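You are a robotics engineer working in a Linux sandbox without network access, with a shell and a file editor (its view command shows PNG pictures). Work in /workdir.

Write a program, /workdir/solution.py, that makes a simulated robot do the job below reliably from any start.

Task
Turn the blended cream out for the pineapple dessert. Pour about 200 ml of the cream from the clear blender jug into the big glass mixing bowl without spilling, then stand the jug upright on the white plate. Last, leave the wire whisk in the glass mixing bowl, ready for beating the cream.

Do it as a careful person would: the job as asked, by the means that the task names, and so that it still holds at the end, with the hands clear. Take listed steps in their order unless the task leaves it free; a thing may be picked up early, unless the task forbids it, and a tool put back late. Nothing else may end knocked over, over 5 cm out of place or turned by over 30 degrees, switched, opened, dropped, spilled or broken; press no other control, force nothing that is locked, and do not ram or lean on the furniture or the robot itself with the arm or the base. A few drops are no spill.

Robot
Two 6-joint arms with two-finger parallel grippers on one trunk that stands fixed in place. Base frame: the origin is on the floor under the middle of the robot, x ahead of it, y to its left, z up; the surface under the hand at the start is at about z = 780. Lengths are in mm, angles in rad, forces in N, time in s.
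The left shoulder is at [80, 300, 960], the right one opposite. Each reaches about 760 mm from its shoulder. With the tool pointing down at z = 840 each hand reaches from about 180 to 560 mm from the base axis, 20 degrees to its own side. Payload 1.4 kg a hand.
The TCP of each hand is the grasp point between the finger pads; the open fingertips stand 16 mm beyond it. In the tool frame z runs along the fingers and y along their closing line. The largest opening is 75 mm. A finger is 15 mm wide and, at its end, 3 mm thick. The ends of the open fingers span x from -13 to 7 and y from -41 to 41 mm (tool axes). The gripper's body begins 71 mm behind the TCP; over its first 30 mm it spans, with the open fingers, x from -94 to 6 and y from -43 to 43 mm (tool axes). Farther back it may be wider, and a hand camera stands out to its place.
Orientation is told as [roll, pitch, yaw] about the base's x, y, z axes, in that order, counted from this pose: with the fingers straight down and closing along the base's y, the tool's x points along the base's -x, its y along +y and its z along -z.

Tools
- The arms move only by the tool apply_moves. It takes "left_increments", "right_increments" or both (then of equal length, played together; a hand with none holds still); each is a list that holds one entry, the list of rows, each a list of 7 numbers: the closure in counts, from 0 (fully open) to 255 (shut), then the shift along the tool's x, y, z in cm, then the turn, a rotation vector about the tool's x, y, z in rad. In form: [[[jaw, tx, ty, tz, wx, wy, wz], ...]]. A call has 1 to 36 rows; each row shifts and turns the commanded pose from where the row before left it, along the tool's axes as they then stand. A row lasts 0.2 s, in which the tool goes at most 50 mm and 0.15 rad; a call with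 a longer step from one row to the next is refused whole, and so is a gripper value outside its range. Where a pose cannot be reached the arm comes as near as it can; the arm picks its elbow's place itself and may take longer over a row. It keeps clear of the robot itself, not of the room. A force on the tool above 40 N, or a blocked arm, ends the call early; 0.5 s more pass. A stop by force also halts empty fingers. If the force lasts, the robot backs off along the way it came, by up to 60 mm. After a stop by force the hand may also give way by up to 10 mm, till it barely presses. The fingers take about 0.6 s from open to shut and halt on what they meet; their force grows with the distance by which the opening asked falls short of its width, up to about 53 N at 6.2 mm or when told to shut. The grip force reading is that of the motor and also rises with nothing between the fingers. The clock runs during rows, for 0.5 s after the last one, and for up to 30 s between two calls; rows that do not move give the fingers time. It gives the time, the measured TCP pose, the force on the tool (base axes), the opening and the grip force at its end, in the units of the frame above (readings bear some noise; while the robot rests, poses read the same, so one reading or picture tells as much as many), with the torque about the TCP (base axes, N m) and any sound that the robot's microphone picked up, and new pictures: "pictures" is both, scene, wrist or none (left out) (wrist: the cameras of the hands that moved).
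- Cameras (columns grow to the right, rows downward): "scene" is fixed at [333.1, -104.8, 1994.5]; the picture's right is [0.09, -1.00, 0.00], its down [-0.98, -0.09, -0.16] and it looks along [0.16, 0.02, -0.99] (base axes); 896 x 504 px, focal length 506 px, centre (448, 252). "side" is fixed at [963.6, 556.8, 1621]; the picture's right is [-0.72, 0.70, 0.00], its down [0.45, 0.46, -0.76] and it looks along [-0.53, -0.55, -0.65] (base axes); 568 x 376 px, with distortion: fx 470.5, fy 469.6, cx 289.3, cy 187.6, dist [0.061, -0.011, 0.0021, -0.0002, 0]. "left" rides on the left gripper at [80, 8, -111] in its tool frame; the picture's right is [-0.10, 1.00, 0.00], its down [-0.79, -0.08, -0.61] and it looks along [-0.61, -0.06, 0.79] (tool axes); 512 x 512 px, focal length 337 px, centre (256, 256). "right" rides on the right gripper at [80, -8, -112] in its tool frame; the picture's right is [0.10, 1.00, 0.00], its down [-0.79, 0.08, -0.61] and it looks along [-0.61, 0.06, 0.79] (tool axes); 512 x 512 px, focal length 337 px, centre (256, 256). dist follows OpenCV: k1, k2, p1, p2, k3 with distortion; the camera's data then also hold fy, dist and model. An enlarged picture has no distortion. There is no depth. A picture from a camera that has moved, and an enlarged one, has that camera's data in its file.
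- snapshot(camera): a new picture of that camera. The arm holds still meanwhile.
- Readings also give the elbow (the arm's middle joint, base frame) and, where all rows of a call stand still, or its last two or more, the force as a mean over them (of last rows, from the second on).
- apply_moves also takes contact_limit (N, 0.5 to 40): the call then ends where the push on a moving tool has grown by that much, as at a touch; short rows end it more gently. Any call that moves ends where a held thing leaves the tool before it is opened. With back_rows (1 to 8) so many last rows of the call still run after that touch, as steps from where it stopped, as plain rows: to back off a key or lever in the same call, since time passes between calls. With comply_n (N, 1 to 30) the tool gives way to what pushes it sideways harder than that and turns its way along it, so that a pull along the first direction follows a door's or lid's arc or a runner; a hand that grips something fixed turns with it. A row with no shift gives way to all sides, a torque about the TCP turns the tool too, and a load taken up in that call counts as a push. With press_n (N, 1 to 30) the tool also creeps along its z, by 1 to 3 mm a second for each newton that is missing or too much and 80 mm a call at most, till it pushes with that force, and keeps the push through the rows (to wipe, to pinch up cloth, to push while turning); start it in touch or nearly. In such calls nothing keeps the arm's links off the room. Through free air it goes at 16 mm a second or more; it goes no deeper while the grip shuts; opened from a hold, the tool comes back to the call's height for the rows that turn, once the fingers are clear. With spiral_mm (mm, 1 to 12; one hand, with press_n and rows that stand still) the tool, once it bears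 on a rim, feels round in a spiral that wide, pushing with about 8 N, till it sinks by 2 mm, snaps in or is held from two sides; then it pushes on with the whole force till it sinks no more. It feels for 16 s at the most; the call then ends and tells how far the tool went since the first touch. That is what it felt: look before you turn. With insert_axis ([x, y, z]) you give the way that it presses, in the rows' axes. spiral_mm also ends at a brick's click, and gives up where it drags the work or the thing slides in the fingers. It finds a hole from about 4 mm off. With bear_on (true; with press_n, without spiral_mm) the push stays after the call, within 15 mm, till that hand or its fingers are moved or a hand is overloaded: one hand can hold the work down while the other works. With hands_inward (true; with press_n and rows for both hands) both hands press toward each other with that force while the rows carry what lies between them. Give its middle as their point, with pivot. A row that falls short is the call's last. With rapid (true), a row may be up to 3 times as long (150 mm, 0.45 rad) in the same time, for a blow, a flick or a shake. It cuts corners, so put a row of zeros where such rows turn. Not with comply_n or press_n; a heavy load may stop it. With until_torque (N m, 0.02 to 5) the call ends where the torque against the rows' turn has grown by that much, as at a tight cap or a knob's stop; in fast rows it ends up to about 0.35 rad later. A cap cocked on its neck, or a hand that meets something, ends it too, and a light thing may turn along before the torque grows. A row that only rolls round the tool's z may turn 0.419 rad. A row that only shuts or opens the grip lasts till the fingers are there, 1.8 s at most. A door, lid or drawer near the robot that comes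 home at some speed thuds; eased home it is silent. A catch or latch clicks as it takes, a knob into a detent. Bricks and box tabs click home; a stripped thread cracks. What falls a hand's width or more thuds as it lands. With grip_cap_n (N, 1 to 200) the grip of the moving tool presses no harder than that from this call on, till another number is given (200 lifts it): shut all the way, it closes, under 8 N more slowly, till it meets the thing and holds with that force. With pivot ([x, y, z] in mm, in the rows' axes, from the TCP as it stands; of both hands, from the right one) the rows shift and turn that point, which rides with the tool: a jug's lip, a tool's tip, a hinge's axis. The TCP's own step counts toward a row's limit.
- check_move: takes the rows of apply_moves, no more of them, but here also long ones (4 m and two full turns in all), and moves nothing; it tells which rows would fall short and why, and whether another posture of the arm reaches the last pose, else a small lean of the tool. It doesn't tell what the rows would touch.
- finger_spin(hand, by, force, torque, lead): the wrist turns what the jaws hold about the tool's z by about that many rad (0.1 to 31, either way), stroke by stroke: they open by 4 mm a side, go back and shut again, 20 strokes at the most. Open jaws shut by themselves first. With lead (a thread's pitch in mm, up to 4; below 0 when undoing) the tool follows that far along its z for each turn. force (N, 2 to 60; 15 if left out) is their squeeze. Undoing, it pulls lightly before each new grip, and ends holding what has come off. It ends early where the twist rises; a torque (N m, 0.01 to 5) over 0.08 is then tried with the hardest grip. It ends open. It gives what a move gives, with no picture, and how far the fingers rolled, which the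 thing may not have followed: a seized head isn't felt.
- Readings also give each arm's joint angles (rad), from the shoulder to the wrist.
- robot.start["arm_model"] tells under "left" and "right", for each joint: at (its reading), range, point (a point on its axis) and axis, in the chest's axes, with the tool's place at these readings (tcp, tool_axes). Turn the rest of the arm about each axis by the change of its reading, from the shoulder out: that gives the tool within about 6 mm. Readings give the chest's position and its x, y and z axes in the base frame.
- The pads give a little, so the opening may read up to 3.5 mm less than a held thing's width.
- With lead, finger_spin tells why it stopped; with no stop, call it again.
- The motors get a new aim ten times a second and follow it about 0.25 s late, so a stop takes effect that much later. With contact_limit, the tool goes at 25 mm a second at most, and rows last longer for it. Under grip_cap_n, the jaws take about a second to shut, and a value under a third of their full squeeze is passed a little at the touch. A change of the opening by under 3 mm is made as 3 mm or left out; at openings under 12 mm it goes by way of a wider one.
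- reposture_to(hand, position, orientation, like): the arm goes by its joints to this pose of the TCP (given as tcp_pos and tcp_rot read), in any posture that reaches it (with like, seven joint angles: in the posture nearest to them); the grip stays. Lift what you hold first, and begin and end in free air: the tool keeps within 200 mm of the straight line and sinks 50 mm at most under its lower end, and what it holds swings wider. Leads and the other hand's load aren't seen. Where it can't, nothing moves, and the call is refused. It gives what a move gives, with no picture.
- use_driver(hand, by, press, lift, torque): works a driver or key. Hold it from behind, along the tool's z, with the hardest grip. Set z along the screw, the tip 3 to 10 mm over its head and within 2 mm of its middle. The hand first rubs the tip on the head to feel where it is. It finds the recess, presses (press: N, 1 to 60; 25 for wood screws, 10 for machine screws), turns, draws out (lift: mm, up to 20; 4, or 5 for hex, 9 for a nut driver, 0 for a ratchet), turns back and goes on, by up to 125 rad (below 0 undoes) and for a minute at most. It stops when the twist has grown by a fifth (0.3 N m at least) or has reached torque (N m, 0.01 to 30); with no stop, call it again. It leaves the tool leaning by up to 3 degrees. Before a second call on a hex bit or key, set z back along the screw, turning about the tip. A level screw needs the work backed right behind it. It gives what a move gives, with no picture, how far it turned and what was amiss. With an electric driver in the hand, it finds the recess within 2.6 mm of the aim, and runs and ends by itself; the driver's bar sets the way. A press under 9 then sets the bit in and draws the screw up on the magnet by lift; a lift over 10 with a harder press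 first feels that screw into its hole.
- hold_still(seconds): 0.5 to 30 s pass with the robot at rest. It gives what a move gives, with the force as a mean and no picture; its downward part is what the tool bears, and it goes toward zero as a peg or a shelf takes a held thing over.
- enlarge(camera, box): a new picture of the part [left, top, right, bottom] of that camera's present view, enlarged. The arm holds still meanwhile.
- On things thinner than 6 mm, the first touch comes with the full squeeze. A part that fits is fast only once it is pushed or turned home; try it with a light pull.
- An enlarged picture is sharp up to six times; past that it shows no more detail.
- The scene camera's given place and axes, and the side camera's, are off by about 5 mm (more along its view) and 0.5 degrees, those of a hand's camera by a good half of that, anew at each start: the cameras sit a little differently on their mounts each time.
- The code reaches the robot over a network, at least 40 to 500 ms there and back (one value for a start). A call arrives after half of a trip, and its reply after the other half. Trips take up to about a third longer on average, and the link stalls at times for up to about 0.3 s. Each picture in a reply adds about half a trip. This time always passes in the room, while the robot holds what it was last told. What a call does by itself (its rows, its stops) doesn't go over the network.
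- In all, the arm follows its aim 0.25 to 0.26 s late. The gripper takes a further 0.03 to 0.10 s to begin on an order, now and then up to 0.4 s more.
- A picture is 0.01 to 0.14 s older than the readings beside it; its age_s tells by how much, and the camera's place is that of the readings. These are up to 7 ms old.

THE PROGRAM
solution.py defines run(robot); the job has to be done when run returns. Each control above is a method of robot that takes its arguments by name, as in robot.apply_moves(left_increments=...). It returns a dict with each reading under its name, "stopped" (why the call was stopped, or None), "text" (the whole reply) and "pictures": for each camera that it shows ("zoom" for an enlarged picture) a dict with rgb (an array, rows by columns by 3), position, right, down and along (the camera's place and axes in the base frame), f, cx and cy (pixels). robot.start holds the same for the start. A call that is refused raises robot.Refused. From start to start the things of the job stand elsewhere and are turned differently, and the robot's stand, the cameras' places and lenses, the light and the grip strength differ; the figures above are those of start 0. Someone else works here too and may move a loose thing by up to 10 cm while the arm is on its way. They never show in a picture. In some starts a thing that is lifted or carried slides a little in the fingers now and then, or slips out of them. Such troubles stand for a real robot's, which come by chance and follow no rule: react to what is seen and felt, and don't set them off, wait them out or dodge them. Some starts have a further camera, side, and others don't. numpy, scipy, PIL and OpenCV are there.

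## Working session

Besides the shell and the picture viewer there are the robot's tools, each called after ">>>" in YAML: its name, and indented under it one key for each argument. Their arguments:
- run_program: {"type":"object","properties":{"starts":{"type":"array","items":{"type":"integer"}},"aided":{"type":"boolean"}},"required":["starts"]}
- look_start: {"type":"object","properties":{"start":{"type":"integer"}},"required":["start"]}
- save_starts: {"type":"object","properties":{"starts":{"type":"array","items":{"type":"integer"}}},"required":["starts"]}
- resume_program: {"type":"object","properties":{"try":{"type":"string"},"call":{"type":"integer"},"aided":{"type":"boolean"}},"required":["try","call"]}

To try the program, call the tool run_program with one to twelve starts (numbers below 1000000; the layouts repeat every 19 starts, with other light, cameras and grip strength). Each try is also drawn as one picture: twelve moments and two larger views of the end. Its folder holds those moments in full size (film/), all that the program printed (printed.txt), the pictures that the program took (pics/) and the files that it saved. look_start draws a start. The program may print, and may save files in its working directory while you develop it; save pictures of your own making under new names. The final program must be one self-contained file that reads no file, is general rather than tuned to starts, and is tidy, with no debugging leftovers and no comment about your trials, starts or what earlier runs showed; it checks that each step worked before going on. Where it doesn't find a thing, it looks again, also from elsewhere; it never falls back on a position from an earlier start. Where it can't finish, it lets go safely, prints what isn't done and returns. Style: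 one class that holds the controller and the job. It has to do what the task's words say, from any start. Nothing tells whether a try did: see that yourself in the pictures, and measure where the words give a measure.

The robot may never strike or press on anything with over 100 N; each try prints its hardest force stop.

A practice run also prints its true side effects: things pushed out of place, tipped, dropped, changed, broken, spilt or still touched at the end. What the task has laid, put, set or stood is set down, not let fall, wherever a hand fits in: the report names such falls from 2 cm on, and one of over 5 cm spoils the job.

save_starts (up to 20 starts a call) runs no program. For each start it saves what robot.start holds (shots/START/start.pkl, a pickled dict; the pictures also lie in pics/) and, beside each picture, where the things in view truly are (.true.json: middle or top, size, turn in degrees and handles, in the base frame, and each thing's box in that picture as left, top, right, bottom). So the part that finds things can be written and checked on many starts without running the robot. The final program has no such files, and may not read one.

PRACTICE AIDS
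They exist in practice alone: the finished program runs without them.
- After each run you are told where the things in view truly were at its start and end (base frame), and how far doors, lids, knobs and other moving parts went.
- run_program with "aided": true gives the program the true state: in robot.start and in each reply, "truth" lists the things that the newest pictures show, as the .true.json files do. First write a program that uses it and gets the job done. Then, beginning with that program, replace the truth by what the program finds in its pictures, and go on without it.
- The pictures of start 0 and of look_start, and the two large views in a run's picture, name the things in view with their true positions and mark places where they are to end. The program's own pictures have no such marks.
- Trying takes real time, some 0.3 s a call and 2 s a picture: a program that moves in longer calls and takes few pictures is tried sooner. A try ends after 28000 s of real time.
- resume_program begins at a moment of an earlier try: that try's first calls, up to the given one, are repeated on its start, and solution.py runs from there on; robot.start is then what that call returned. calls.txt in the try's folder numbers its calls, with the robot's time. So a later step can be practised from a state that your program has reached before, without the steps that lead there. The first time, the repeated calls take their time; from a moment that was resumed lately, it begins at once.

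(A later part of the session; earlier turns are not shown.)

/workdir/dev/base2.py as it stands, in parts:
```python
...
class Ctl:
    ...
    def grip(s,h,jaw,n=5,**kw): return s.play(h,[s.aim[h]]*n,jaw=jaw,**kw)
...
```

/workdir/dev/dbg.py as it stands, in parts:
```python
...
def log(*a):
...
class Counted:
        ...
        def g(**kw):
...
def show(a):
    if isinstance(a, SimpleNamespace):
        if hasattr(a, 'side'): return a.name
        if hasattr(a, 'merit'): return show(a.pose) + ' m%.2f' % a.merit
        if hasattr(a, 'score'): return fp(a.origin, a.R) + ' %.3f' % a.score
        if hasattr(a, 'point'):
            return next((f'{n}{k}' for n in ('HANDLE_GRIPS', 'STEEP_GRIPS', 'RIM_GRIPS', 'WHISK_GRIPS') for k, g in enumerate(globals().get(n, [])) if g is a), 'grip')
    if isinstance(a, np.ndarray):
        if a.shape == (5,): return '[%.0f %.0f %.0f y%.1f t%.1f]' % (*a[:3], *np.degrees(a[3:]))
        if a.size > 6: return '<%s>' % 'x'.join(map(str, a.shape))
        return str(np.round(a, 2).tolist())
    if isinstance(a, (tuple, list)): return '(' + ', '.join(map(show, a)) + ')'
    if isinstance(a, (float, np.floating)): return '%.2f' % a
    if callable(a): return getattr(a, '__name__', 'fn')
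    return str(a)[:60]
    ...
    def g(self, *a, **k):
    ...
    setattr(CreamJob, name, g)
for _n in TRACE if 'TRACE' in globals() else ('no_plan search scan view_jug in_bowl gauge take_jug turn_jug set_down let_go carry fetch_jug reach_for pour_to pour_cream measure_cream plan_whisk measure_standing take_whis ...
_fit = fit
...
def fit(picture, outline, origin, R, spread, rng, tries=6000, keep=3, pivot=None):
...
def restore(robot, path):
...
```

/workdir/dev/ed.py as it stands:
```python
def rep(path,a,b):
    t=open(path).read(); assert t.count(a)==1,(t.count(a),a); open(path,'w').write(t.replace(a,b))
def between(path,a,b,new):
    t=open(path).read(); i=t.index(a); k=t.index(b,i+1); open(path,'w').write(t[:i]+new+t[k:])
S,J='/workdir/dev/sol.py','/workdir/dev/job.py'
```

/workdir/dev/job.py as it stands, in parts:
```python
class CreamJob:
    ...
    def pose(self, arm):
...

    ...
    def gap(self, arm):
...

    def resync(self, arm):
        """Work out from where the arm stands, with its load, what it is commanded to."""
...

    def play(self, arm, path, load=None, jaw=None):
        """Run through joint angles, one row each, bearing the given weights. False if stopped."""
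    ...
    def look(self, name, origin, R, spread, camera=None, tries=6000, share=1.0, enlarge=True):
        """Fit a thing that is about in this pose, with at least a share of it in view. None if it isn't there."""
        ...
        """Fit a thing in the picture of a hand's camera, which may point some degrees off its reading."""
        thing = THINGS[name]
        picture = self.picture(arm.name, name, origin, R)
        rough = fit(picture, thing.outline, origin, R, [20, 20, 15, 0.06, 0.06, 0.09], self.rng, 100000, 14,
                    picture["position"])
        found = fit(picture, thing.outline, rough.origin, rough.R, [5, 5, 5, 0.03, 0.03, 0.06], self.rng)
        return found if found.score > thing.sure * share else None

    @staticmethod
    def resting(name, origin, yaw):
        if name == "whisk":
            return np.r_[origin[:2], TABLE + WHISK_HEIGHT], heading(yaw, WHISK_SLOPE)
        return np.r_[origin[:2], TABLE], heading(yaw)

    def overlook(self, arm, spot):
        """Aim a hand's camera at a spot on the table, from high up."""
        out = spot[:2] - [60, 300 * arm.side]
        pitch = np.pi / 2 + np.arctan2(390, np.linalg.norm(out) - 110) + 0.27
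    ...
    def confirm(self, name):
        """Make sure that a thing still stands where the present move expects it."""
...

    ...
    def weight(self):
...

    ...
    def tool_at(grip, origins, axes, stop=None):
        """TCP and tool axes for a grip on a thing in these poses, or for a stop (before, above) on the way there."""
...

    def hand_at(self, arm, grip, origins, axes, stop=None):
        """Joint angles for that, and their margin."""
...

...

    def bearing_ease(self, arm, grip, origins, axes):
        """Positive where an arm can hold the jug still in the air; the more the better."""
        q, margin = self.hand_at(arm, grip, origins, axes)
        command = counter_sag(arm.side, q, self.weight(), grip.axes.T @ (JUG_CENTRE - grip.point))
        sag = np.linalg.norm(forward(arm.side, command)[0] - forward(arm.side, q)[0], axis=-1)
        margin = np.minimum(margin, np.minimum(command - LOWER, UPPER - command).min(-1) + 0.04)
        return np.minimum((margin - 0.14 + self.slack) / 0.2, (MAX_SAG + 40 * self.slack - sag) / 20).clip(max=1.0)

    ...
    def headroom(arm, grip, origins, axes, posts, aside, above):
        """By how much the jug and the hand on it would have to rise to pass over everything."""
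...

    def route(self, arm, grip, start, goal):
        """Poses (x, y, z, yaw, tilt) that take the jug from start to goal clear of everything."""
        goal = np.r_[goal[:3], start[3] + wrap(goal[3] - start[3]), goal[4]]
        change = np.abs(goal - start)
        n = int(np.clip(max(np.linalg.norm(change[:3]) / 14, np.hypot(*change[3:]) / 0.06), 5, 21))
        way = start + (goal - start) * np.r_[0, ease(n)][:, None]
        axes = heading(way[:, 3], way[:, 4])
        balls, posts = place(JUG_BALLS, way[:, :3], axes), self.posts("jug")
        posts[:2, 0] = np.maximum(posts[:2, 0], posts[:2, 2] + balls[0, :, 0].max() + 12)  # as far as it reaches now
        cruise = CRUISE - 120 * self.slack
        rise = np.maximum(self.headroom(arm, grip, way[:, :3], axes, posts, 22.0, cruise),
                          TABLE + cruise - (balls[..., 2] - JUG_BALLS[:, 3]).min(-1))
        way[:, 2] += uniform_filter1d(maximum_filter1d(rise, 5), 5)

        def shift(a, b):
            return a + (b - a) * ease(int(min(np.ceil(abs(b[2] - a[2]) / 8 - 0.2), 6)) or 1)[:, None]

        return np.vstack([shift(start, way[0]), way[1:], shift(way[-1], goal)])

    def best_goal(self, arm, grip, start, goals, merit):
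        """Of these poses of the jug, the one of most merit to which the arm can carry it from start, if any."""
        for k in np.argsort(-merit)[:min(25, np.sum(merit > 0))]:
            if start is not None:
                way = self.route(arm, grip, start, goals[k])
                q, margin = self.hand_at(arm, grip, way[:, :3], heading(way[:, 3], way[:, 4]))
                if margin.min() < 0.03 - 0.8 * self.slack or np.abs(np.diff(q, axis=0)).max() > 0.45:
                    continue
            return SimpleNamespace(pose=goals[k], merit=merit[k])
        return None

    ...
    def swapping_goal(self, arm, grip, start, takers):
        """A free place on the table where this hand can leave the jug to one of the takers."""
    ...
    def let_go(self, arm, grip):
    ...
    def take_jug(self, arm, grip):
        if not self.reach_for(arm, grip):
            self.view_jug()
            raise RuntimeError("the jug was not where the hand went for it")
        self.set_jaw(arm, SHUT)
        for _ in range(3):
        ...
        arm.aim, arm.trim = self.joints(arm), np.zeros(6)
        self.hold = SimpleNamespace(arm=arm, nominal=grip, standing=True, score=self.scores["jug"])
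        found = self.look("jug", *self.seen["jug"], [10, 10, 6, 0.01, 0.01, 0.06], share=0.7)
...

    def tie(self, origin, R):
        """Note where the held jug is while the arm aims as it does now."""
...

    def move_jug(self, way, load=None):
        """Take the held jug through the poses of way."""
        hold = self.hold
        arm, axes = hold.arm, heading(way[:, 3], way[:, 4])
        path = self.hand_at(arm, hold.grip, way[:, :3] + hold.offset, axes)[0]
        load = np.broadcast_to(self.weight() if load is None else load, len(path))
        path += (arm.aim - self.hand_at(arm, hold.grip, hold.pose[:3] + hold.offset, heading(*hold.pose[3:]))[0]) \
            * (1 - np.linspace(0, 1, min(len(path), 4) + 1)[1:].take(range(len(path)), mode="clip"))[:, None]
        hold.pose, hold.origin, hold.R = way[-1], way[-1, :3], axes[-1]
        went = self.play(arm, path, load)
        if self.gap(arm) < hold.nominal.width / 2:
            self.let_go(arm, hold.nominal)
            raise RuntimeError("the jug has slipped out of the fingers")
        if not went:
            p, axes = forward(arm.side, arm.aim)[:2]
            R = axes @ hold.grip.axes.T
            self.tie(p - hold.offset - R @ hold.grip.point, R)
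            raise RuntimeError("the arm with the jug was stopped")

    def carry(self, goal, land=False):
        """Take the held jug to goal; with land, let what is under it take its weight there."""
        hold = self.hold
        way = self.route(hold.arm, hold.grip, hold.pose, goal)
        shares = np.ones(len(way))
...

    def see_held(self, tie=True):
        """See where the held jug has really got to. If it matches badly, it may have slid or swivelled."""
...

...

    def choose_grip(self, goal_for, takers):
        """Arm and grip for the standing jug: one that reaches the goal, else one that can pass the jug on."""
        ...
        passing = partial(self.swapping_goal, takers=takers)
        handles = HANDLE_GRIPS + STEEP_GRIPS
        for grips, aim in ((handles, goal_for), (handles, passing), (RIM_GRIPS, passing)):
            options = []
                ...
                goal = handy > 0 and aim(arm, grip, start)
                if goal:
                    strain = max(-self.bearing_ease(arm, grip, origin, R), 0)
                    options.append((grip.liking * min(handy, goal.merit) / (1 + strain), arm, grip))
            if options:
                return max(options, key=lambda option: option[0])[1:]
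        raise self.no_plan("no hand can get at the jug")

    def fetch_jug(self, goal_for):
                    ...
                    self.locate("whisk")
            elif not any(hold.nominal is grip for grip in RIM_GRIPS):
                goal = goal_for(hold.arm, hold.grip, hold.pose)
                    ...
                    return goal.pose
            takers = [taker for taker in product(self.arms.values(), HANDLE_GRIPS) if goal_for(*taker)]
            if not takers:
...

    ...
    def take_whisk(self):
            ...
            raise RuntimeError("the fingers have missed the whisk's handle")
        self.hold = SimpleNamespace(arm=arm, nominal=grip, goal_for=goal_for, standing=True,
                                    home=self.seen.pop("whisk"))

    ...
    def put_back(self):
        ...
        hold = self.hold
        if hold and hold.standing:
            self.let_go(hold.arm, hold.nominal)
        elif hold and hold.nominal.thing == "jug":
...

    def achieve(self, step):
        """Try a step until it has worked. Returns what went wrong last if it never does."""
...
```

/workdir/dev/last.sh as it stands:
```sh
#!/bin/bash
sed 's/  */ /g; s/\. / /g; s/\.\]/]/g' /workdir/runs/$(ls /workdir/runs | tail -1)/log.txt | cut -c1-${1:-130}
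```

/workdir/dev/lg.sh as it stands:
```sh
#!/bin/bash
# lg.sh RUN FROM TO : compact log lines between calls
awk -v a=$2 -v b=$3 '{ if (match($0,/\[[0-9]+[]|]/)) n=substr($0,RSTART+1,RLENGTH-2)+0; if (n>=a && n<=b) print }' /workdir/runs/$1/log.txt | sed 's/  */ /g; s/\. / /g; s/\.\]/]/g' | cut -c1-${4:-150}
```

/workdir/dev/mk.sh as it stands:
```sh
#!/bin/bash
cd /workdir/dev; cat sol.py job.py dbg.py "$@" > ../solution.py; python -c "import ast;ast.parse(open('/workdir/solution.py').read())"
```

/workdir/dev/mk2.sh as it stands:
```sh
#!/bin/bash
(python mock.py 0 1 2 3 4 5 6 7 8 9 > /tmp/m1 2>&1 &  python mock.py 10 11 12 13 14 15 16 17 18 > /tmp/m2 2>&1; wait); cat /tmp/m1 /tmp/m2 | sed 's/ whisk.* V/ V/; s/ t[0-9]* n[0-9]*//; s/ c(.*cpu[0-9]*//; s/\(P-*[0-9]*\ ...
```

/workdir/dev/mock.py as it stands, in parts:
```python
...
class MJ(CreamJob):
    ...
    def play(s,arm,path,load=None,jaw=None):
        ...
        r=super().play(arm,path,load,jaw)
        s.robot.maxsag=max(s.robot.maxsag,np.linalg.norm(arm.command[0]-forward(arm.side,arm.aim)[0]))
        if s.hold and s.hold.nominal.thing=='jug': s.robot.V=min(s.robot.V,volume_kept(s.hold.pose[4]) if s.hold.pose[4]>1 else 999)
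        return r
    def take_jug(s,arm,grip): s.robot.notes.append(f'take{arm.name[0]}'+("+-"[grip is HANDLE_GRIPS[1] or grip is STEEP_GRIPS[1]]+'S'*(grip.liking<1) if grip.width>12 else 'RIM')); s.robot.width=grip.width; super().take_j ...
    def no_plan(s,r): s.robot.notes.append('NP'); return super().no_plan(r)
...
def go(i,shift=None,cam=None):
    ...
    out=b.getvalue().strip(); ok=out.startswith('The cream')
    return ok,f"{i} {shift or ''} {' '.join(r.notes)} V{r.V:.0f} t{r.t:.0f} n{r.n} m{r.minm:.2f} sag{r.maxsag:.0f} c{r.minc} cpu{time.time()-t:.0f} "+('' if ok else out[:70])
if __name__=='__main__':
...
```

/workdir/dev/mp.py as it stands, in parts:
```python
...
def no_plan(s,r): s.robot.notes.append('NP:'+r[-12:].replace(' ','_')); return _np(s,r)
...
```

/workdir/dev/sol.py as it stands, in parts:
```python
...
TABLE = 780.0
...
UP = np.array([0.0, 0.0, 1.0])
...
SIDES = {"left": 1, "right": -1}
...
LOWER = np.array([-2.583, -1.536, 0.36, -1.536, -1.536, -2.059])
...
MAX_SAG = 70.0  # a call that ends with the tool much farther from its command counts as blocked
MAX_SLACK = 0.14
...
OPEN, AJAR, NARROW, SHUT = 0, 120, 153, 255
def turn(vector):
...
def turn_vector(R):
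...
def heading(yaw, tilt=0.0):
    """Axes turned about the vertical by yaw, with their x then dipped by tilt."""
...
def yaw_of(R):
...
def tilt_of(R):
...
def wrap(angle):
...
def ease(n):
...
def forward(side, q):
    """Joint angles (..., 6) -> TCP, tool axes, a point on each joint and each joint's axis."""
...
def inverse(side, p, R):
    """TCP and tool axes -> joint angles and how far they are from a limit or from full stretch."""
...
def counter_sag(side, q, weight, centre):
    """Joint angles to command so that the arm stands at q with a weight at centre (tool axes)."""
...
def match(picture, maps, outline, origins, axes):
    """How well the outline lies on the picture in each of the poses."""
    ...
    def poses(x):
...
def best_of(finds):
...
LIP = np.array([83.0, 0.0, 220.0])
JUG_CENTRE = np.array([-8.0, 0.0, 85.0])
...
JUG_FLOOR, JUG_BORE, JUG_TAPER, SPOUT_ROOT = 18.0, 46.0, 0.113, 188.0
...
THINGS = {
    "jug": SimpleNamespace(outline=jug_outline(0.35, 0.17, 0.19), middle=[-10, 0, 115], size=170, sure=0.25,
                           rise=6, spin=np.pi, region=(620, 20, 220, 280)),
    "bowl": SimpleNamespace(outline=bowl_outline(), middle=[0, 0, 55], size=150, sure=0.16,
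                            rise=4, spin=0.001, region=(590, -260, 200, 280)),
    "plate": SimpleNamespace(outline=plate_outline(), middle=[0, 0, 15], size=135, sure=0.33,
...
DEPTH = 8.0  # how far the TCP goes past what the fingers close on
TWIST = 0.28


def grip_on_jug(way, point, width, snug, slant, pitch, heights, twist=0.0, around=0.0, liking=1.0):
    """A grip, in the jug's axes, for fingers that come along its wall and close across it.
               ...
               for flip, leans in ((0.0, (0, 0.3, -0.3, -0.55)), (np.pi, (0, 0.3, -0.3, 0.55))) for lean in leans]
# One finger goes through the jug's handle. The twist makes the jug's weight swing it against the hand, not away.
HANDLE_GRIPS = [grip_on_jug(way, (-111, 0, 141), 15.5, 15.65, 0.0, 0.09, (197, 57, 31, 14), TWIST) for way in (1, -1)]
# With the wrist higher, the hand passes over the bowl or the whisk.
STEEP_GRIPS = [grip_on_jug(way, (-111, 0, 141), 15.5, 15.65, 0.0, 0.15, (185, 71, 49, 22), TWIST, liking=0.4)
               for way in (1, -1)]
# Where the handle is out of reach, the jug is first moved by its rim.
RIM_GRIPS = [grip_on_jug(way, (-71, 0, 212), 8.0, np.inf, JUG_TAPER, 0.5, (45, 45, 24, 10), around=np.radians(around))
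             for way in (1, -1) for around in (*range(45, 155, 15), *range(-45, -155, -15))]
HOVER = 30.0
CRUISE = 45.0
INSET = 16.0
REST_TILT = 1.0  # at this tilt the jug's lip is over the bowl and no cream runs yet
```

```bash
cd /workdir/dev; cat > e23.py <<'EOF'
from ed import *
rep(J,"UPPER - command).min(-1) + 0.04)","UPPER - command).min(-1) + 0.16)")
between(J,'    def move_jug(','    def carry(','''    def move_jug(self, way, load=None):
        """Take the held jug through the poses of way."""
        hold, arm = self.hold, self.hold.arm
        load = np.r_[arm.load, np.broadcast_to(self.weight() if load is None else load, len(way))]
        way = np.vstack([hold.pose, way])
        p, R = self.tool_at(hold.grip, way[:, :3] + hold.offset, heading(way[:, 3], way[:, 4]))
        for _ in range(8):  # where the wrist would run into its stop, the hand dips a little instead
            path = inverse(arm.side, p, R)[0]
            beyond = (LOWER[3] + 0.03 - counter_sag(arm.side, path, load, arm.centre)[:, 3]).clip(0)
            R = turn(0.3 * beyond[:, None] * forward(arm.side, path)[3][:, 3]) @ R
        path += (arm.aim - path[0]) * (1 - np.arange(len(path)) / min(len(path) - 1, 4)).clip(0)[:, None]
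        went = self.play(arm, path[1:], load[1:])
        p, R = forward(arm.side, arm.aim)[:2]
        hold.R = R @ hold.grip.axes.T
        hold.origin = p - hold.offset - hold.R @ hold.grip.point
        hold.pose = way[-1] if went else np.r_[hold.origin, yaw_of(hold.R), tilt_of(hold.R)]
        if self.gap(arm) < hold.nominal.width / 2:
            self.let_go(arm, hold.nominal)
            raise RuntimeError("the jug has slipped out of the fingers")
        if not went:
            raise RuntimeError("the arm with the jug was stopped")

''')
EOF
python e23.py; ./mk2.sh
```

```text
0  taker+ P-65 down(468,302,14) V73 m0.09 sag68 
1  taker+S P-70 down(494,236,14) V73 m0.02 sag60 
2  takel- down!(650,25,90) taker- P60 down(570,210,85) V73 m0.09 sag67 
3  takelRIM down(575,50,-59) taker+ P-50 down(575,25,-80) takel+ down(533,309,-119) V73 m0.09 sag69 
4  taker- P50 down(482,248,90) V73 m0.08 sag65 
5  taker+ P-55 down(550,75,-80) takel+ down(457,320,-105) V73 m0.09 sag67 
6  taker+S P-75 down(481,249,14) V73 m0.09 sag67 
7  takelRIM down(575,25,110) taker- P60 down(575,0,80) takel- down(629,239,40) V73 m0.09 sag68 
8  taker+S P-40 down!(575,175,-59) takel+ down(502,357,-105) V73 m0.09 sag55 
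9  taker- P50 down(575,-75,80) takel- down(518,316,115) V73 m0.09 sag62 
10  takel+ P-90 down(459,363,-105) V73 m0.09 sag64 
11  takelRIM down(600,75,-119) takel+ P-85 down(494,347,-105) V73 m0.09 sag70 
12  taker+ P-60 down(600,-50,-100) takel+ down(588,282,-130) V73 m0.09 sag62 
13  taker- P65 down(442,204,95) V73 m0.09 sag62 
14  NP NP taker- P55 down!(675,75,90) takel- down(556,293,45) V73 m0.07 sag53 
15  taker- P55 down(575,150,90) takel- down(461,344,119) V73 m0.07 sag70 
16  takel+ down(575,50,-70) taker+ P-45 down(575,25,-90) takel+ down(571,275,-130) V73 m0.09 sag69 
17  takel+ down!(600,-100,-100) taker+ P-65 down(600,-100,-100) takel+ down(482,307,-119) V73 m0.09 sag66 
18  taker+ P-50 down(550,75,-80) takel+ down(485,338,-105) V73 m0.09 sag67 
```

```bash
cd /workdir/dev; cat > e24.py <<'EOF'
from ed import *
between(S,'# One finger goes through','RIM_GRIPS = [','''# One finger goes through the jug's handle. The twist makes the jug's weight swing it against the hand, not away.
# The steeper grips keep the wrist higher, over the bowl or the whisk.
HANDLE_GRIPS, PLAIN_GRIPS = ([grip_on_jug(way, (-111, 0, 141), 15.5, 15.65, 0.0, pitch, heights, twist, liking=liking)
                              for pitch, heights, liking in ((0.09, (197, 57, 31, 14), 1), (0.15, (185, 71, 49, 22), 0.4))
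                              for way in (1, -1)] for twist in (0.28, 0.0))
# Where those are out of reach, the jug is first moved a little way with a plain grip, or by its rim.
''')
rep(S,"TWIST = 0.28\n","")
rep(J,'''        handles = HANDLE_GRIPS + STEEP_GRIPS
        for grips, aim in ((handles, goal_for), (handles, passing), (RIM_GRIPS, passing)):''','''        for grips, aim in zip((HANDLE_GRIPS, HANDLE_GRIPS, PLAIN_GRIPS, RIM_GRIPS), (goal_for, *[passing] * 3)):''')
rep(J,"            elif not any(hold.nominal is grip for grip in RIM_GRIPS):","            elif hold.nominal.twist:")
rep(J,"product(self.arms.values(), HANDLE_GRIPS) if","product(self.arms.values(), HANDLE_GRIPS[:2]) if")
rep('mock.py','''("+-"[grip is HANDLE_GRIPS[1] or grip is STEEP_GRIPS[1]]+'S'*(grip.liking<1) if''','''("+-"[int(grip.axes[1,2]<0)]+'S'*(grip.liking<1)+'0'*(grip.twist==0) if''')
rep('dbg.py',"'STEEP_GRIPS'","'PLAIN_GRIPS'")
EOF
python e24.py; ./mk2.sh | grep "NP\|RIM\|0 down\|!"; (timeout 550 python mp.py 0 2 > /tmp/m1 2>&1 & timeout 550 python mp.py 1 2 > /tmp/m2 2>&1; wait); cat /tmp/m1 /tmp/m2 | sed 's/ whisk.* V/ V/; s/ t[0-9]* n[0-9]*//; s/ c(.*cpu[0-9]*//' | cut -c1-220
```

```text
1  taker+S P-70 down(494,236,14) V73 m0.02 sag60 
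2  takel- down!(650,25,90) taker- P60 down(570,210,85) V73 m0.09 sag67 
3  takel-0 down(575,100,110) taker- P60 down(550,75,80) takel- down(533,309,119) V73 m0.09 sag62 
4  taker- P50 down(482,248,90) V73 m0.08 sag65 
7  takelRIM down(575,25,110) taker- P60 down(575,0,80) takel- down(629,239,40) V73 m0.09 sag68 
8  taker+S P-40 down!(575,175,-59) takel+ down(502,357,-105) V73 m0.09 sag55 
9  taker- P50 down(575,-75,80) takel- down(518,316,115) V73 m0.09 sag62 
10  takel+ P-90 down(459,363,-105) V73 m0.09 sag64 
11  takelRIM down(600,75,-119) takel+ P-85 down(494,347,-105) V73 m0.09 sag70 
12  taker+ P-60 down(600,-50,-100) takel+ down(588,282,-130) V73 m0.09 sag62 
14  taker-0 down!(675,75,100) taker- P55 down!(675,75,90) takel- down(556,293,45) V73 m0.09 sag53 
17  takel+ down!(600,-100,-100) taker+ P-65 down(600,-100,-100) takel+ down(482,307,-119) V73 m0.09 sag66 
18  taker+ P-50 down(550,75,-80) takel+ down(485,338,-105) V73 m0.09 sag67 
0 of 20
True 1 [9. 9.]  taker+S NP:s_the_jug_on NP P-65 P-65 down(498,248,14) V73 m0.03 sag64 
True 5 [ 9. 10.]  taker+ down!(575,100,-70) taker+ down!(575,100,-70) taker+ P-50 P-50 down(550,25,-90) takel+ down(456,332,-119) V73 m0.09 sag63 
True 17 [12.  5.]  takel+ down!(600,-100,-100) taker+ down(575,-100,-110) taker+ down(575,-100,-110) taker+ P-60 P-60 down(600,-100,-100) takel+ down(491,312,-105) V73 m0.09 sag69 c(63, 
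True 17 [-5. 16.]  takel+ down!(600,-100,-100) taker+ down(575,-50,-29) taker+ P-55 P-55 down(600,-100,-100) takel+ down(475,321,-105) V73 m0.09 sag69 
0 of 18
```

```bash
cd /workdir/dev; cat > e25.py <<'EOF'
from ed import *
rep(J,'''                if goal:
                    return goal.pose
''','''                if goal:
                    return goal.pose
                if hold.standing and self.slack < MAX_SLACK and goal_for(hold.arm, hold.nominal, hold.pose):
                    raise self.no_plan("the grip has come out a little askew")
''')
EOF
python e25.py; (timeout 550 python mp.py 0 3 > /tmp/m1 2>&1 & timeout 550 python mp.py 1 3 > /tmp/m2 2>&1; wait); cat /tmp/m1 /tmp/m2 | sed 's/ whisk.* V/ V/; s/ t[0-9]* n[0-9]*//; s/ c(.*//' | cut -c1-220;  (timeout 400 python mr.py 0 1 > /tmp/m1 2>&1 & timeout 400 python mr.py 1 1 > /tmp/m2 2>&1; wait); cat /tmp/m1 /tmp/m2 | sed 's/ t[0-9]* n[0-9]*//; s/ c(.*cpu//' | cut -c1-220
```

```text
True 0 [-8. -7.]  taker+ NP:little_askew NP NP:little_askew NP down(575,-75,-110) taker+ P-60 P-60 down(471,286,20) V73 m0.09 sag71
True 0 [-7. -1.]  taker+ NP:little_askew NP P-70 P-70 down(525,-100,-110) takel+ down(484,301,-119) V75 m0.03 sag69
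True 2 [-12.   2.]  takel- down!(625,25,70) taker- NP:little_askew NP P65 P65 down(557,206,85) V75 m0.03 sag67
True 4 [-2. -2.]  taker- NP:little_askew NP NP:little_askew NP P55 P55 down(491,245,95) V77 m0.03 sag69
True 4 [-8.  9.]  taker- NP:little_askew NP NP:little_askew NP down(575,0,80) taker- P45 P45 down(480,263,90) V73 m0.09 sag69
True 6 [-20. -10.]  taker+ NP:little_askew NP NP:little_askew NP down(575,-50,-29) taker+ P-75 P-75 down(471,240,14) V73 m0.04 sag77
True 8 [-5. 19.]  taker+ NP:little_askew NP NP:little_askew NP P-55 P-55 down!(550,175,-70) takel+ down(492,353,-105) V79 m0.03 sag75
True 12 [-7.  0.]  taker+ NP:little_askew NP P-65 P-65 down(575,25,-90) takel+ down(588,291,-115) V77 m0.03 sag68
True 14 [21.  2.]  NP:t_at_the_jug NP NP:t_at_the_jug NP taker-0 down!(675,75,100) taker- P50 P50 down(600,0,70) takel- down(565,314,135) V73 m0.07 sag58
True 14 [-5. 12.]  NP:t_at_the_jug NP taker-0 down!(675,100,110) taker- P55 P55 down!(675,125,100) takel- down(565,311,45) V73 m0.09 sag52
0 of 30
True 1 [9. 9.]  taker+S NP:s_the_jug_on NP P-65 P-65 down(498,248,14) V73 m0.03 sag64
True 1 [2. 2.]  taker+S NP:little_askew NP P-80 P-80 down(498,226,10) V75 m0.03 sag74
True 5 [-19.  -7.]  taker+ NP:little_askew NP P-60 P-60 down(575,-25,-100) takel+ down(457,327,-119) V76 m0.03 sag69
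True 7 [-17.   3.]  takelRIM down(575,50,110) taker- NP:little_askew NP NP:little_askew NP P70 P70 P70 down(575,25,100) takel- down(619,243,40) V79 m0.03 sag70
True 13 [16. -5.]  takelRIM down!(600,75,100) taker- NP:little_askew NP NP:little_askew NP P75 P75 down(441,197,100) V77 m0.03 sag75
True 13 [-31.   3.]  taker- NP:little_askew NP P70 P70 down(423,209,100) V76 m0.03 sag65
True 15 [-2. 11.]  taker- NP:little_askew NP P60 P60 down(575,175,90) takel- down(453,336,115) V75 m0.03 sag69
True 15 [18. 24.]  taker- NP:little_askew NP P60 P60 down(575,175,90) takel- down(470,359,119) V75 m0.03 sag69
0 of 27
0 of 40
0 of 36
```

```bash
cd /workdir/dev; cat > e26.py <<'EOF'
from ed import *
between(J,"        margin = np.minimum(margin, np.minimum(command - LOWER","    @staticmethod\n    def headroom",'''        return np.min([(margin - 0.14 + self.slack) / 0.2, (MAX_SAG + 40 * self.slack - sag) / 20,
                       (command[..., 3] - LOWER[3] + 0.2 + self.slack) / 0.7], 0).clip(max=1.0)

''')
between(J,"        p, R = self.tool_at(hold.grip, way[:, :3] + hold.offset","        path += (arm.aim",'''        origins, axes = way[:, :3] + hold.offset, heading(way[:, 3], way[:, 4])
        lips = origins + axes @ LIP
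        for _ in range(8):  # where the wrist would run into its stop, the hand dips a little instead
            path = self.hand_at(arm, hold.grip, lips - axes @ LIP, axes)[0]
            beyond = (LOWER[3] + 0.03 - counter_sag(arm.side, path, load, arm.centre)[:, 3]).clip(0)
            axes = turn(0.2 * beyond[:, None] * forward(arm.side, path)[3][:, 3]) @ axes
''')
rep('mock.py',"        s.robot.maxsag=","        if s.hold and s.hold.nominal.thing=='jug' and hasattr(s.hold,'R') and sys._getframe(1).f_code.co_name=='move_jug': s.robot.dip=max(getattr(s.robot,'dip',0),abs(np.degrees(np.arcsin((forward(arm.side,path)[1]@s.hold.grip.axes.T)[:,2,1]))).max())\n        s.robot.maxsag=")
rep('mock.py',"sag{r.maxsag:.0f} ","sag{r.maxsag:.0f} dip{getattr(r,'dip',0):.0f} ")
EOF
python e26.py; ./mk2.sh | grep "NP\|dip[1-9]"; (timeout 550 python mp.py 0 3 > /tmp/m1 2>&1 & timeout 550 python mp.py 1 3 > /tmp/m2 2>&1; wait); cat /tmp/m1 /tmp/m2 | sed 's/ whisk.* V/ V/; s/ t[0-9]* n[0-9]*//; s/ c(.*//' | cut -c1-220
```

```text
True 0 [-8. -7.]  taker+ NP:little_askew NP NP:little_askew NP down(575,-75,-110) taker+ P-60 P-60 down(471,286,20) V73 m0.09 sag71 dip0
True 0 [-7. -1.]  taker+ NP:little_askew NP P-70 P-70 down(525,-100,-110) takel+ down(484,301,-125) V75 m0.03 sag69 dip1
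True 2 [-12.   2.]  takel- down!(625,25,70) taker- NP:little_askew NP P65 P65 down(557,206,85) V75 m0.03 sag67 dip0
True 4 [-2. -2.]  taker- NP:little_askew NP NP:little_askew NP P55 P55 down(491,245,95) V77 m0.03 sag69 dip2
True 4 [-8.  9.]  taker- NP:little_askew NP NP:little_askew NP down(575,0,80) taker- P45 P45 down(480,263,90) V73 m0.09 sag69 dip0
True 6 [-20. -10.]  taker+ NP:little_askew NP NP:little_askew NP down(575,-50,-29) taker+ P-75 P-75 down(471,240,14) V73 m0.04 sag77 dip0
True 8 [-5. 19.]  taker+ NP:little_askew NP NP:little_askew NP P-55 P-55 down!(550,175,-70) takel+ down(492,353,-110) V78 m0.03 sag76 dip4
True 12 [-7.  0.]  taker+ NP:little_askew NP P-65 P-65 down(575,25,-90) takel+ down(588,291,-115) V76 m0.03 sag68 dip1
True 14 [21.  2.]  NP:t_at_the_jug NP NP:t_at_the_jug NP taker-0 down!(675,75,100) taker- P55 P55 down(600,0,70) takel- down(565,314,135) V73 m0.07 sag58 dip0
True 14 [-5. 12.]  NP:t_at_the_jug NP taker-0 down!(675,100,110) taker- P60 P60 down!(675,125,100) takel- down(565,311,45) V73 m0.09 sag59 dip0
0 of 30
True 1 [9. 9.]  taker+S NP:s_the_jug_on NP P-65 P-65 down(498,248,14) V73 m0.03 sag64 dip0
True 1 [2. 2.]  taker+S NP:little_askew NP P-80 P-80 down(498,226,10) V75 m0.03 sag74 dip0
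True 5 [-19.  -7.]  taker+ NP:little_askew NP P-60 P-60 down(575,-25,-100) takel+ down(457,327,-119) V75 m0.03 sag69 dip1
True 7 [-17.   3.]  takelRIM down(575,50,110) taker- NP:little_askew NP NP:little_askew NP P70 P70 down(575,25,100) takel- down(619,243,40) V79 m0.03 sag70 dip4
True 13 [16. -5.]  takelRIM down!(600,75,100) taker- NP:little_askew NP NP:little_askew NP P75 P75 down(441,197,100) V76 m0.03 sag75 dip3
True 13 [-31.   3.]  taker- NP:little_askew NP P70 P70 down(423,209,100) V76 m0.03 sag65 dip1
True 15 [-2. 11.]  taker- NP:little_askew NP P60 P60 down(575,175,90) takel- down(453,336,119) V75 m0.03 sag69 dip1
True 15 [18. 24.]  taker- NP:little_askew NP P60 P60 down(575,175,90) takel- down(470,359,130) V75 m0.03 sag69 dip1
0 of 27
```

```bash
cd /workdir/dev; cat > e27.py <<'EOF'
from ed import *
between(J,"    def bearing_ease(","    @staticmethod\n    def headroom",'''    def bearing(self, arm, grip, origins, axes, load):
        """Joint angles, margin and command for an arm that bears the jug in these poses.

        Where the wrist would run into its stop, hand and jug dip about the lip; the dip is the last result."""
        lips, centre, dip = origins + axes @ LIP, grip.axes.T @ (JUG_CENTRE - grip.point), 0.0
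        for _ in range(8):
            q, margin = self.hand_at(arm, grip, lips - axes @ LIP, axes)
            command = counter_sag(arm.side, q, load, centre)
            step = 0.2 * (LOWER[3] + 0.03 - command[..., 3]).clip(0)
            axes, dip = turn(step[..., None] * forward(arm.side, q)[3][..., 3, :]) @ axes, dip + step
        return q, margin, command, dip

    def bearing_ease(self, arm, grip, origins, axes):
        """Positive where an arm can hold the jug still in the air; the more the better."""
        q, margin, command, dip = self.bearing(arm, grip, origins, axes, self.weight())
        sag = np.linalg.norm(forward(arm.side, command)[0] - forward(arm.side, q)[0], axis=-1)
        return np.min([(margin - 0.14 + self.slack) / 0.2, (MAX_SAG + 40 * self.slack - sag) / 20,
                       (0.1 + self.slack / 2 - dip) / 0.1], 0)

''')
between(J,"        origins, axes = way[:, :3] + hold.offset","        path += (arm.aim",'''        path = self.bearing(arm, hold.grip, way[:, :3] + hold.offset, heading(way[:, 3], way[:, 4]), load)[0]
''')
rep(J,"q, margin = self.hand_at(arm, grip, way[:, :3], heading(way[:, 3], way[:, 4]))","q, margin = self.bearing(arm, grip, way[:, :3], heading(way[:, 3], way[:, 4]), self.weight())[:2]")
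EOF
python e27.py; ./mk2.sh | grep "NP\|dip[1-9]\|EXC"; (timeout 550 python mp.py 0 3 > /tmp/m1 2>&1 & timeout 550 python mp.py 1 3 > /tmp/m2 2>&1; wait); cat /tmp/m1 /tmp/m2 | sed 's/ whisk.* V/ V/; s/ t[0-9]* n[0-9]*//; s/ c(.*//' | cut -c1-220
```

```text
True 0 [-8. -7.]  taker+ NP:little_askew NP P-75 P-75 P-75 down(471,286,5) V77 m0.01 sag68 dip6
True 14 [ 3. 18.]  taker-0 NP:s_the_jug_on NP NP:s_the_jug_on NP down!(675,100,110) taker- P50 P50 down!(675,75,90) takel- down(550,284,45) V73 m0.09 sag48 dip0
True 14 [14. -3.]  NP:t_at_the_jug NP taker-0 down!(675,75,100) taker- P55 P55 down(600,-25,70) takel- down(581,282,135) V73 m0.08 sag55 dip0
True 14 [  7. -25.]  NP:t_at_the_jug NP taker- P55 P55 down(675,25,70) takel- down(549,283,45) V73 m0.07 sag64 dip0
0 of 30
True 1 [9. 9.]  taker+S NP:s_the_jug_on NP P-65 P-65 down(498,248,14) V73 m0.03 sag64 dip0
True 13 [16. -5.]  takelRIM down!(600,75,100) taker- NP:little_askew NP P70 P70 down(441,197,100) V78 m0.02 sag67 dip3
0 of 27
```

```bash
cd /workdir/dev; cat > e28.py <<'EOF'
from ed import *
between(J,"    def see_held(","    def choose_grip(",'''    def see_swung(self):
        """Look for the held jug in all the ways in which its handle can swivel, swing and slide between the fingers."""
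        hold, outline, finds = self.hold, THINGS["jug"].outline, []
        p, hand = forward(hold.arm.side, hold.arm.aim)[:2]
        swivel, swing, slide = self.rng.uniform([-1.9, -1.0, -20], [1.9, 1.0, 60], (120000, 3)).T
        axes = (turn(np.outer(swing, hand[:, 1]) + self.rng.normal(0, 0.06, (len(swing), 3)))
                @ hand @ hold.nominal.axes.T @ heading(swivel))
        origins = self.rng.normal(p, 12, (len(swing), 3)) - axes @ hold.nominal.point - slide[:, None] * axes[..., 2]
        for camera in sorted(self.cameras.keys() - SIDES):
            picture = self.picture(camera, "jug", (p + hold.origin) / 2 - 60 * UP, np.eye(3), 270)
            promise = np.concatenate([match(picture, picture["maps"][0], outline, *poses)
                                      for poses in zip(np.split(origins, 240), np.split(axes, 240))])
            finds += [fit(picture, outline, origins[k], axes[k], [10, 10, 10, 0.1, 0.1, 0.15], self.rng, 1000, 1)
                      for k in np.argsort(-promise)[:12]]
        rough = best_of(finds)
        return self.look("jug", rough.origin, rough.R, [8, 8, 8, 0.06, 0.06, 0.1], rough.picture["camera"], share=0.8)

    def see_held(self, tie=True):
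        """See where the held jug has really got to, and make sure that it hasn't swung round in the fingers."""
        hold = self.hold
        found = self.look("jug", hold.origin, hold.R, [12, 12, 14, 0.06, 0.06, 0.06], tries=8000, share=0.7)
        if not found or found.score < 0.55 * hold.score:
            found = best_of([found, self.see_swung()])
        if found:
            hold.score = found.score
            hand = forward(hold.arm.side, hold.arm.aim)[1]
            if np.linalg.norm(turn_vector(found.R @ hold.nominal.axes @ hand.T)) > 0.45:
                hold.loose = True
                raise RuntimeError("the jug has swung round in the fingers")
            if tie:
                self.tie(found.origin, found.R)
        return found

    def tie_hanging(self):
        """Tie the jug as it would be if it were swung upright. Returns how that moves the lowest point of its foot."""
        found = self.see_swung()
        if not found:
            return np.zeros(3)
        p = self.pose(self.hold.arm)[0]
        sideways = np.cross(found.R[:, 2], UP)
        righting = turn(sideways / np.sinc(np.arccos(min(found.R[2, 2], 1.0)) / np.pi))
        edge = found.origin + JUG_BORE * np.cross(found.R[:, 2], sideways) / (np.linalg.norm(sideways) + 1e-6)
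        self.tie(p + righting @ (found.origin - p), righting @ found.R)
        return righting @ (edge - p) - (edge - p)

    def right_jug(self):
        """Stand a jug that hangs askew: set it on the edge of its foot, roll it upright and let go."""
        hold = self.hold
        if abs(hold.pose[4]) < 0.2:
            self.tie_hanging()
        goal = self.swapping_goal(hold.arm, hold.grip, hold.pose, list(product(self.arms.values(), HANDLE_GRIPS[:2])))
        spot = np.r_[(goal.pose if goal else hold.home)[:2], TABLE - 3, (goal.pose if goal else hold.home)[3:]]
        self.carry(spot + [0, 0, HOVER + DROOP, 0, 0])
        shift = np.r_[self.tie_hanging(), 0, 0]
        for _ in range(4):
            spot[3:] = hold.pose[3], 0
            way = np.vstack([hold.pose + (spot + shift - hold.pose) * ease(14)[:, None],
                             spot + shift * (1 - ease(18))[:, None], [spot] * 3])
            self.move_jug(way, np.r_[np.full(14, hold.arm.load), hold.arm.load * (1 - ease(18)), np.zeros(3)])
            shift = np.r_[self.tie_hanging(), 0, 0]
            if np.linalg.norm(shift) < 15 and hold.pose[2] - shift[2] < TABLE + 10:
                break
            spot[:2] = (hold.pose - shift)[:2]
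        self.seen["jug"] = self.resting("jug", hold.origin, hold.pose[3])
        self.let_go(hold.arm, hold.nominal)

    def set_down(self, goal, onto=None):
        """Stand the jug under the pose goal and let go; where the arm can hover there, line it up first."""
        hold = self.hold
        if self.bearing_ease(hold.arm, hold.grip, goal[:3], heading(goal[3])) > -0.2:
            self.carry(goal)
            for _ in range(4):
                if not self.see_held():
                    break
                astray = np.linalg.norm(hold.pose[:2] - goal[:2])
                if astray > 50 or hold.R[2, 2] < np.cos(0.25) or abs(wrap(hold.pose[3] - goal[3])) > 0.3:
                    raise RuntimeError("the jug has shifted in the fingers")
                if astray < 4 and hold.R[2, 2] > np.cos(0.03):
                    break
                goal = np.r_[goal[:3], hold.pose[3], 0]
                self.move_jug(hold.pose + (goal - hold.pose) * ease(5)[:, None])
            if onto:
                self.confirm(onto)
            rest = np.r_[goal[:2], goal[2] - HOVER - 3, hold.pose[3], 0]
            way = np.vstack([hold.pose + (rest - hold.pose) * ease(12)[:, None], [rest] * 7])
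            self.move_jug(way, self.weight() * np.r_[np.ones(12), 1 - ease(6), 0])
        else:
            rest = goal - [0, 0, HOVER, 0, 0]
            self.carry(rest, land=True)
        hold.standing = True
        self.see_held(False)
        self.seen["jug"] = np.r_[rest[:2], goal[2] - HOVER], heading(rest[3])
        self.let_go(hold.arm, hold.nominal)

''')
rep(J,'''        cruise = CRUISE - 120 * self.slack
        rise = np.maximum(self.headroom(arm, grip, way[:, :3], axes, posts, 22.0, cruise),''','''        droop = DROOP if self.hold and self.hold.loose else 0.0
        cruise = CRUISE + droop - 120 * self.slack
        rise = np.maximum(self.headroom(arm, grip, way[:, :3], axes, posts, 22 + droop / 2, cruise),''')
rep(J,'nominal=grip, standing=True, score=self.scores["jug"])','nominal=grip, standing=True, loose=False, score=self.scores["jug"])')
rep(J,'goal_for=goal_for, standing=True,','goal_for=goal_for, standing=True, loose=False,')
rep(J,'''        for _ in range(8):
            hold = self.hold
            if not hold:
                for name''','''        if self.hold and self.hold.loose:
            self.right_jug()
        for _ in range(8):
            hold = self.hold
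            if not hold:
                for name''')
rep(J,'''        if hold and hold.standing:
            self.let_go''','''        if hold and hold.loose:
            self.right_jug()
        elif hold and hold.standing:
            self.let_go''')
rep(S,'HOVER = 30.0\nCRUISE = 45.0\nINSET = 16.0\n','''HOVER = 30.0  # at this height the jug is lined up before it is set down
CRUISE = 45.0  # it is carried this high over everything
DROOP = 90.0  # and by this much higher once it hangs askew
INSET = 16.0  # how far past the bowl's middle the whisk's wires are laid
''')
rep('dbg.py',"'no_plan search","'see_swung tie_hanging right_jug no_plan search")
EOF
python e28.py; cat > f5.py <<'EOF'
@guarded
def run(robot):
    j=restore(robot,'/workdir/runs/044_start2017/ck_pour_cream.pkl')
    j.reading=robot.start
    r=j.arms['right']; r.jaw=AJAR; r.load=0.0; j.resync(r)
    arm=j.arms['left']; arm.jaw=SHUT; g=PLAIN_GRIPS[1]; arm.load=j.weight(); arm.centre=g.axes.T@(JUG_CENTRE-g.point); j.resync(arm)
    j.hold=hold=SimpleNamespace(arm=arm,nominal=g,standing=False,loose=False,score=0.43,home=np.array([529.,106,780,1.57,0]))
    p,A=j.pose(arm); R=heading(yaw_of(A@g.axes.T))
    j.tie(p-R@g.point,R)
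    try: j.see_held()
    except RuntimeError as e: log(e)
    log(j.achieve(j.place_jug))
EOF
./mk.sh f5.py; ./lg.sh 044_start2017 159 164 170; sed -n 160,165p ../runs/044_start2017/calls.txt | cut -c1-100
```

```text
 [159] left at [543 -3 933] err [-2 -4 4] [-0.5 -0.7 -0.7] lag 8 gap 39.5 F [-4.1, 2.1, 1.5]
 reach_for -> True
 [160] left at [547 3 936] err [2 2 7] [ 2.1 -1 -0 ] lag 8 gap 14.8 F [-3.4, 0.9, 2.2]
 [161] fit jug scene (529 106 784 y90.2 t1.0 s0.8) 0.421 d [ 4 -1 4] [0.8 1 1.9]
 fetch_jug -> [530 302 817 y105.0 t0.0]
 [161|330s] set_down [530 302 817 y105.0 t0.0] plate
 [161|330s] carry [530 302 817 y105.0 t0.0]
 [162] left at [ 581 204 1012] err [ 5 -0 38] [ 1.5 -4.6 -0.1] lag 8 gap 16.6 F [-0.5, -0.6, 1.1]
 [163] fit jug scene (534 305 815 y102.3 t-1.0 s-2.7) 0.058 d [ 2 -4 -2] [-2.7 -0.9 -2.7]
 [164] fit jug side (535 294 810 y106.4 t4.6 s2.9) 0.074 d [-9 -2 -7] [2.8 4.7 1.5]
160 330.0 s apply_moves
161 330.1 s enlarge
162 337.0 s apply_moves
163 337.1 s enlarge
164 338.3 s enlarge
165 339.1 s enlarge
```

>>> resume_program:
  try: "044_start2017"
  call: 162

```text
start 2017: the program ran to its end; ended at 564 s after 86 calls; force stops 0; side effects: side plate was pushed out of place; picture: runs/062_start2017/film.png
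truly, at the start (base frame, mm): blender jug middle [618.0, -21.0, 891.0], turned -1.0 degrees; glass mixing bowl middle [627.0, -265.0, 830.0], turned -2.0 degrees; side plate middle [533.0, 309.0, 790.0], turned -178.0 degrees; whisk middle [441.0, -139.0, 807.0], turned -98.0 degrees; blender lid middle [765.0, 450.0, 792.0], turned -70.0 degrees; drinking glass middle [808.0, -240.0, 826.0], turned -90.0 degrees; teaspoon middle [792.0, 174.0, 834.0], turned -75.0 degrees; small black cup middle [798.0, 145.0, 808.0], turned -90.0 degrees
truly, at the end (base frame, mm): blender jug middle [551.0, 341.0, 897.0], turned 119.0 degrees; glass mixing bowl middle [627.0, -265.0, 830.0], turned -2.0 degrees; side plate middle [539.0, 368.0, 790.0], turned -167.0 degrees; whisk middle [441.0, -139.0, 807.0], turned -98.0 degrees
truly, parts that move: blender speed dial turns from 0 (shut) to 135 (open) degrees: 0 at the start, 0 to 0 on the way, 0 at the end; pulse button slides from 0 (shut) to 3 (open) mm: -0 at the start, -0 to -0 on the way, -0 at the end; jug safety pin slides from 0 (shut) to 5 (open) mm: -0 at the start, -0 to -0 on the way, -0 at the end
```

```bash
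cd /workdir/dev; ./last.sh 150 | awk '/see_swung$/{s=1} /see_swung ->/{s=0} !s' | sed 's/ F .*//' | head -48
```

```text
[1] fit jug scene (548 322 870 y104.4 t-0.7 s-3.1) 0.064 d [11 -2 -1] [-3.1 -0.7 1.8]
[2] fit jug side (551 323 914 y97.7 t1.1 s4.2) 0.179 d [12 -5 43] [ 4.2 0.9 -4.8]
 see_swung -> (529 225 818 y26.3 t44.5 s12.6) 0.477
the jug has swung round in the fingers
[5|337s] place_jug
 [6] fit plate side (529 287 778 y-2.0 t0.1 s-0.0) 0.117 d [ -1 -15 -2] [-0 0.1 0.2]
 [7] fit plate scene (536 361 781 y-3.4 t0.2 s0.5) 0.451 d [ 4 59 1] [ 0.5 0.2 -1.2]
 [7|337s] scan plate side [530.31, 301.78, 780.0] 120 120
 [8] fit plate side (537 360 782 y0.0 t0.2 s0.1) 0.532 d [ 7 58 2] [0.1 0.2 0 ]
 scan -> (537 360 782 y0.0 t0.2 s0.1) 0.532
 [9] fit plate side (537 360 782 y0.0 t0.0 s0.2) 0.590 d [-0 0 2] [0.2 0 0 ]
 [9|337s] fetch_jug plate_goal
 [9|337s] right_jug
 [9|337s] tie_hanging
 see_swung -> (529 224 818 y26.3 t44.6 s12.5) 0.476
 tie_hanging -> [162.13, 40.12, 59.2]
 [12|337s] carry [600 175 897 y40.0 t0.0]
 [13] left at [ 515 109 1034] err [ 1 4 -31] [ 1.9 7 -1.1] lag 56 gap 16.6
 [13|381s] tie_hanging
 see_swung -> (445 133 847 y32.4 t47.3 s17.3) 0.502
 tie_hanging -> [172.41, 52.69, 55.41]
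 [17] left at [512 77 980] err [ -1 -22 5] [-6.3 -1.2 -3 ] lag 22 gap 16.6
 [17|403s] tie_hanging
 see_swung -> (553 135 794 y53.8 t12.5 s2.0) 0.438
 tie_hanging -> [28.5, 28.24, 30.0]
 [21] left at [480 49 950] err [ -4 -22 13] [-5.3 0.1 -3.2] lag 26 gap 16.6
 [21|422s] tie_hanging
 see_swung -> (555 133 789 y59.4 t-0.4 s-5.4) 0.448
 tie_hanging -> [-13.98, 6.82, 2.2]
 [25] left at [487 43 947] err [-11 -21 19] [-4.1 0.4 -1.7] lag 30 gap 16.9
 [25|443s] tie_hanging
 see_swung -> (554 129 780 y61.3 t-1.1 s-4.1) 0.439
 tie_hanging -> [-12.28, 3.07, 0.66]
 [28|443s] let_go left PLAIN_GRIPS1
 [29] left at [481 39 946] err [-7 -4 -1] [-1.5 2.7 0.2] lag 8 gap 16.9
 [30] left at [478 39 930] err [-10 -3 -18] [-2.4 3.6 0.5] lag 20 gap 29.9
 [31] left at [478 39 930] err [ 0 -0 -0] [ 0 0.1 -0 ] lag 0 gap 29.9
 [32] left at [477 40 927] err [-1 1 -3] [ 0.2 0.4 -0.2] lag 3 gap 39.8
 [33] left at [463 34 919] err [ 2 1 -14] [ 1.3 1.6 -0.7] lag 14 gap 39.8
 [34] left at [444 27 934] err [ 2 1 -13] [ 1.2 1.4 -0.7] lag 13 gap 39.8
 [35] left at [425 22 950] err [ 2 2 -15] [ 1.6 1.8 -0.7] lag 15 gap 39.8
 [36] left at [403 14 976] err [ 1 2 -17] [ 1.9 2 -0.7] lag 17 gap 39.8
 [39] fit jug side (566 128 776 y56.4 t0.7 s0.1) 0.455 d [ 8 -24 -4] [ 0.1 0.7 -4.9]
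 [40] fit bowl side (627 -269 781 y1.0 t0.2 s-0.0) 0.251 d [ 0 -0 1] [-0 0.2 1.6]
 [40|474s] scan bowl side [626.68, -268.67, 780.0] 120 120
 [41] fit bowl side (626 -269 781 y0.0 t0.2 s-0.2) 0.255 d [-0 -0 1] [-0.2 0.2 0 ]
 scan -> (626 -269 781 y0.0 t0.2 s-0.2) 0.255
 [42] fit bowl side (627 -269 781 y0.0 t0.1 s-0.2) 0.250 d [ 0 -0 1] [-0.2 0.1 0 ]
```

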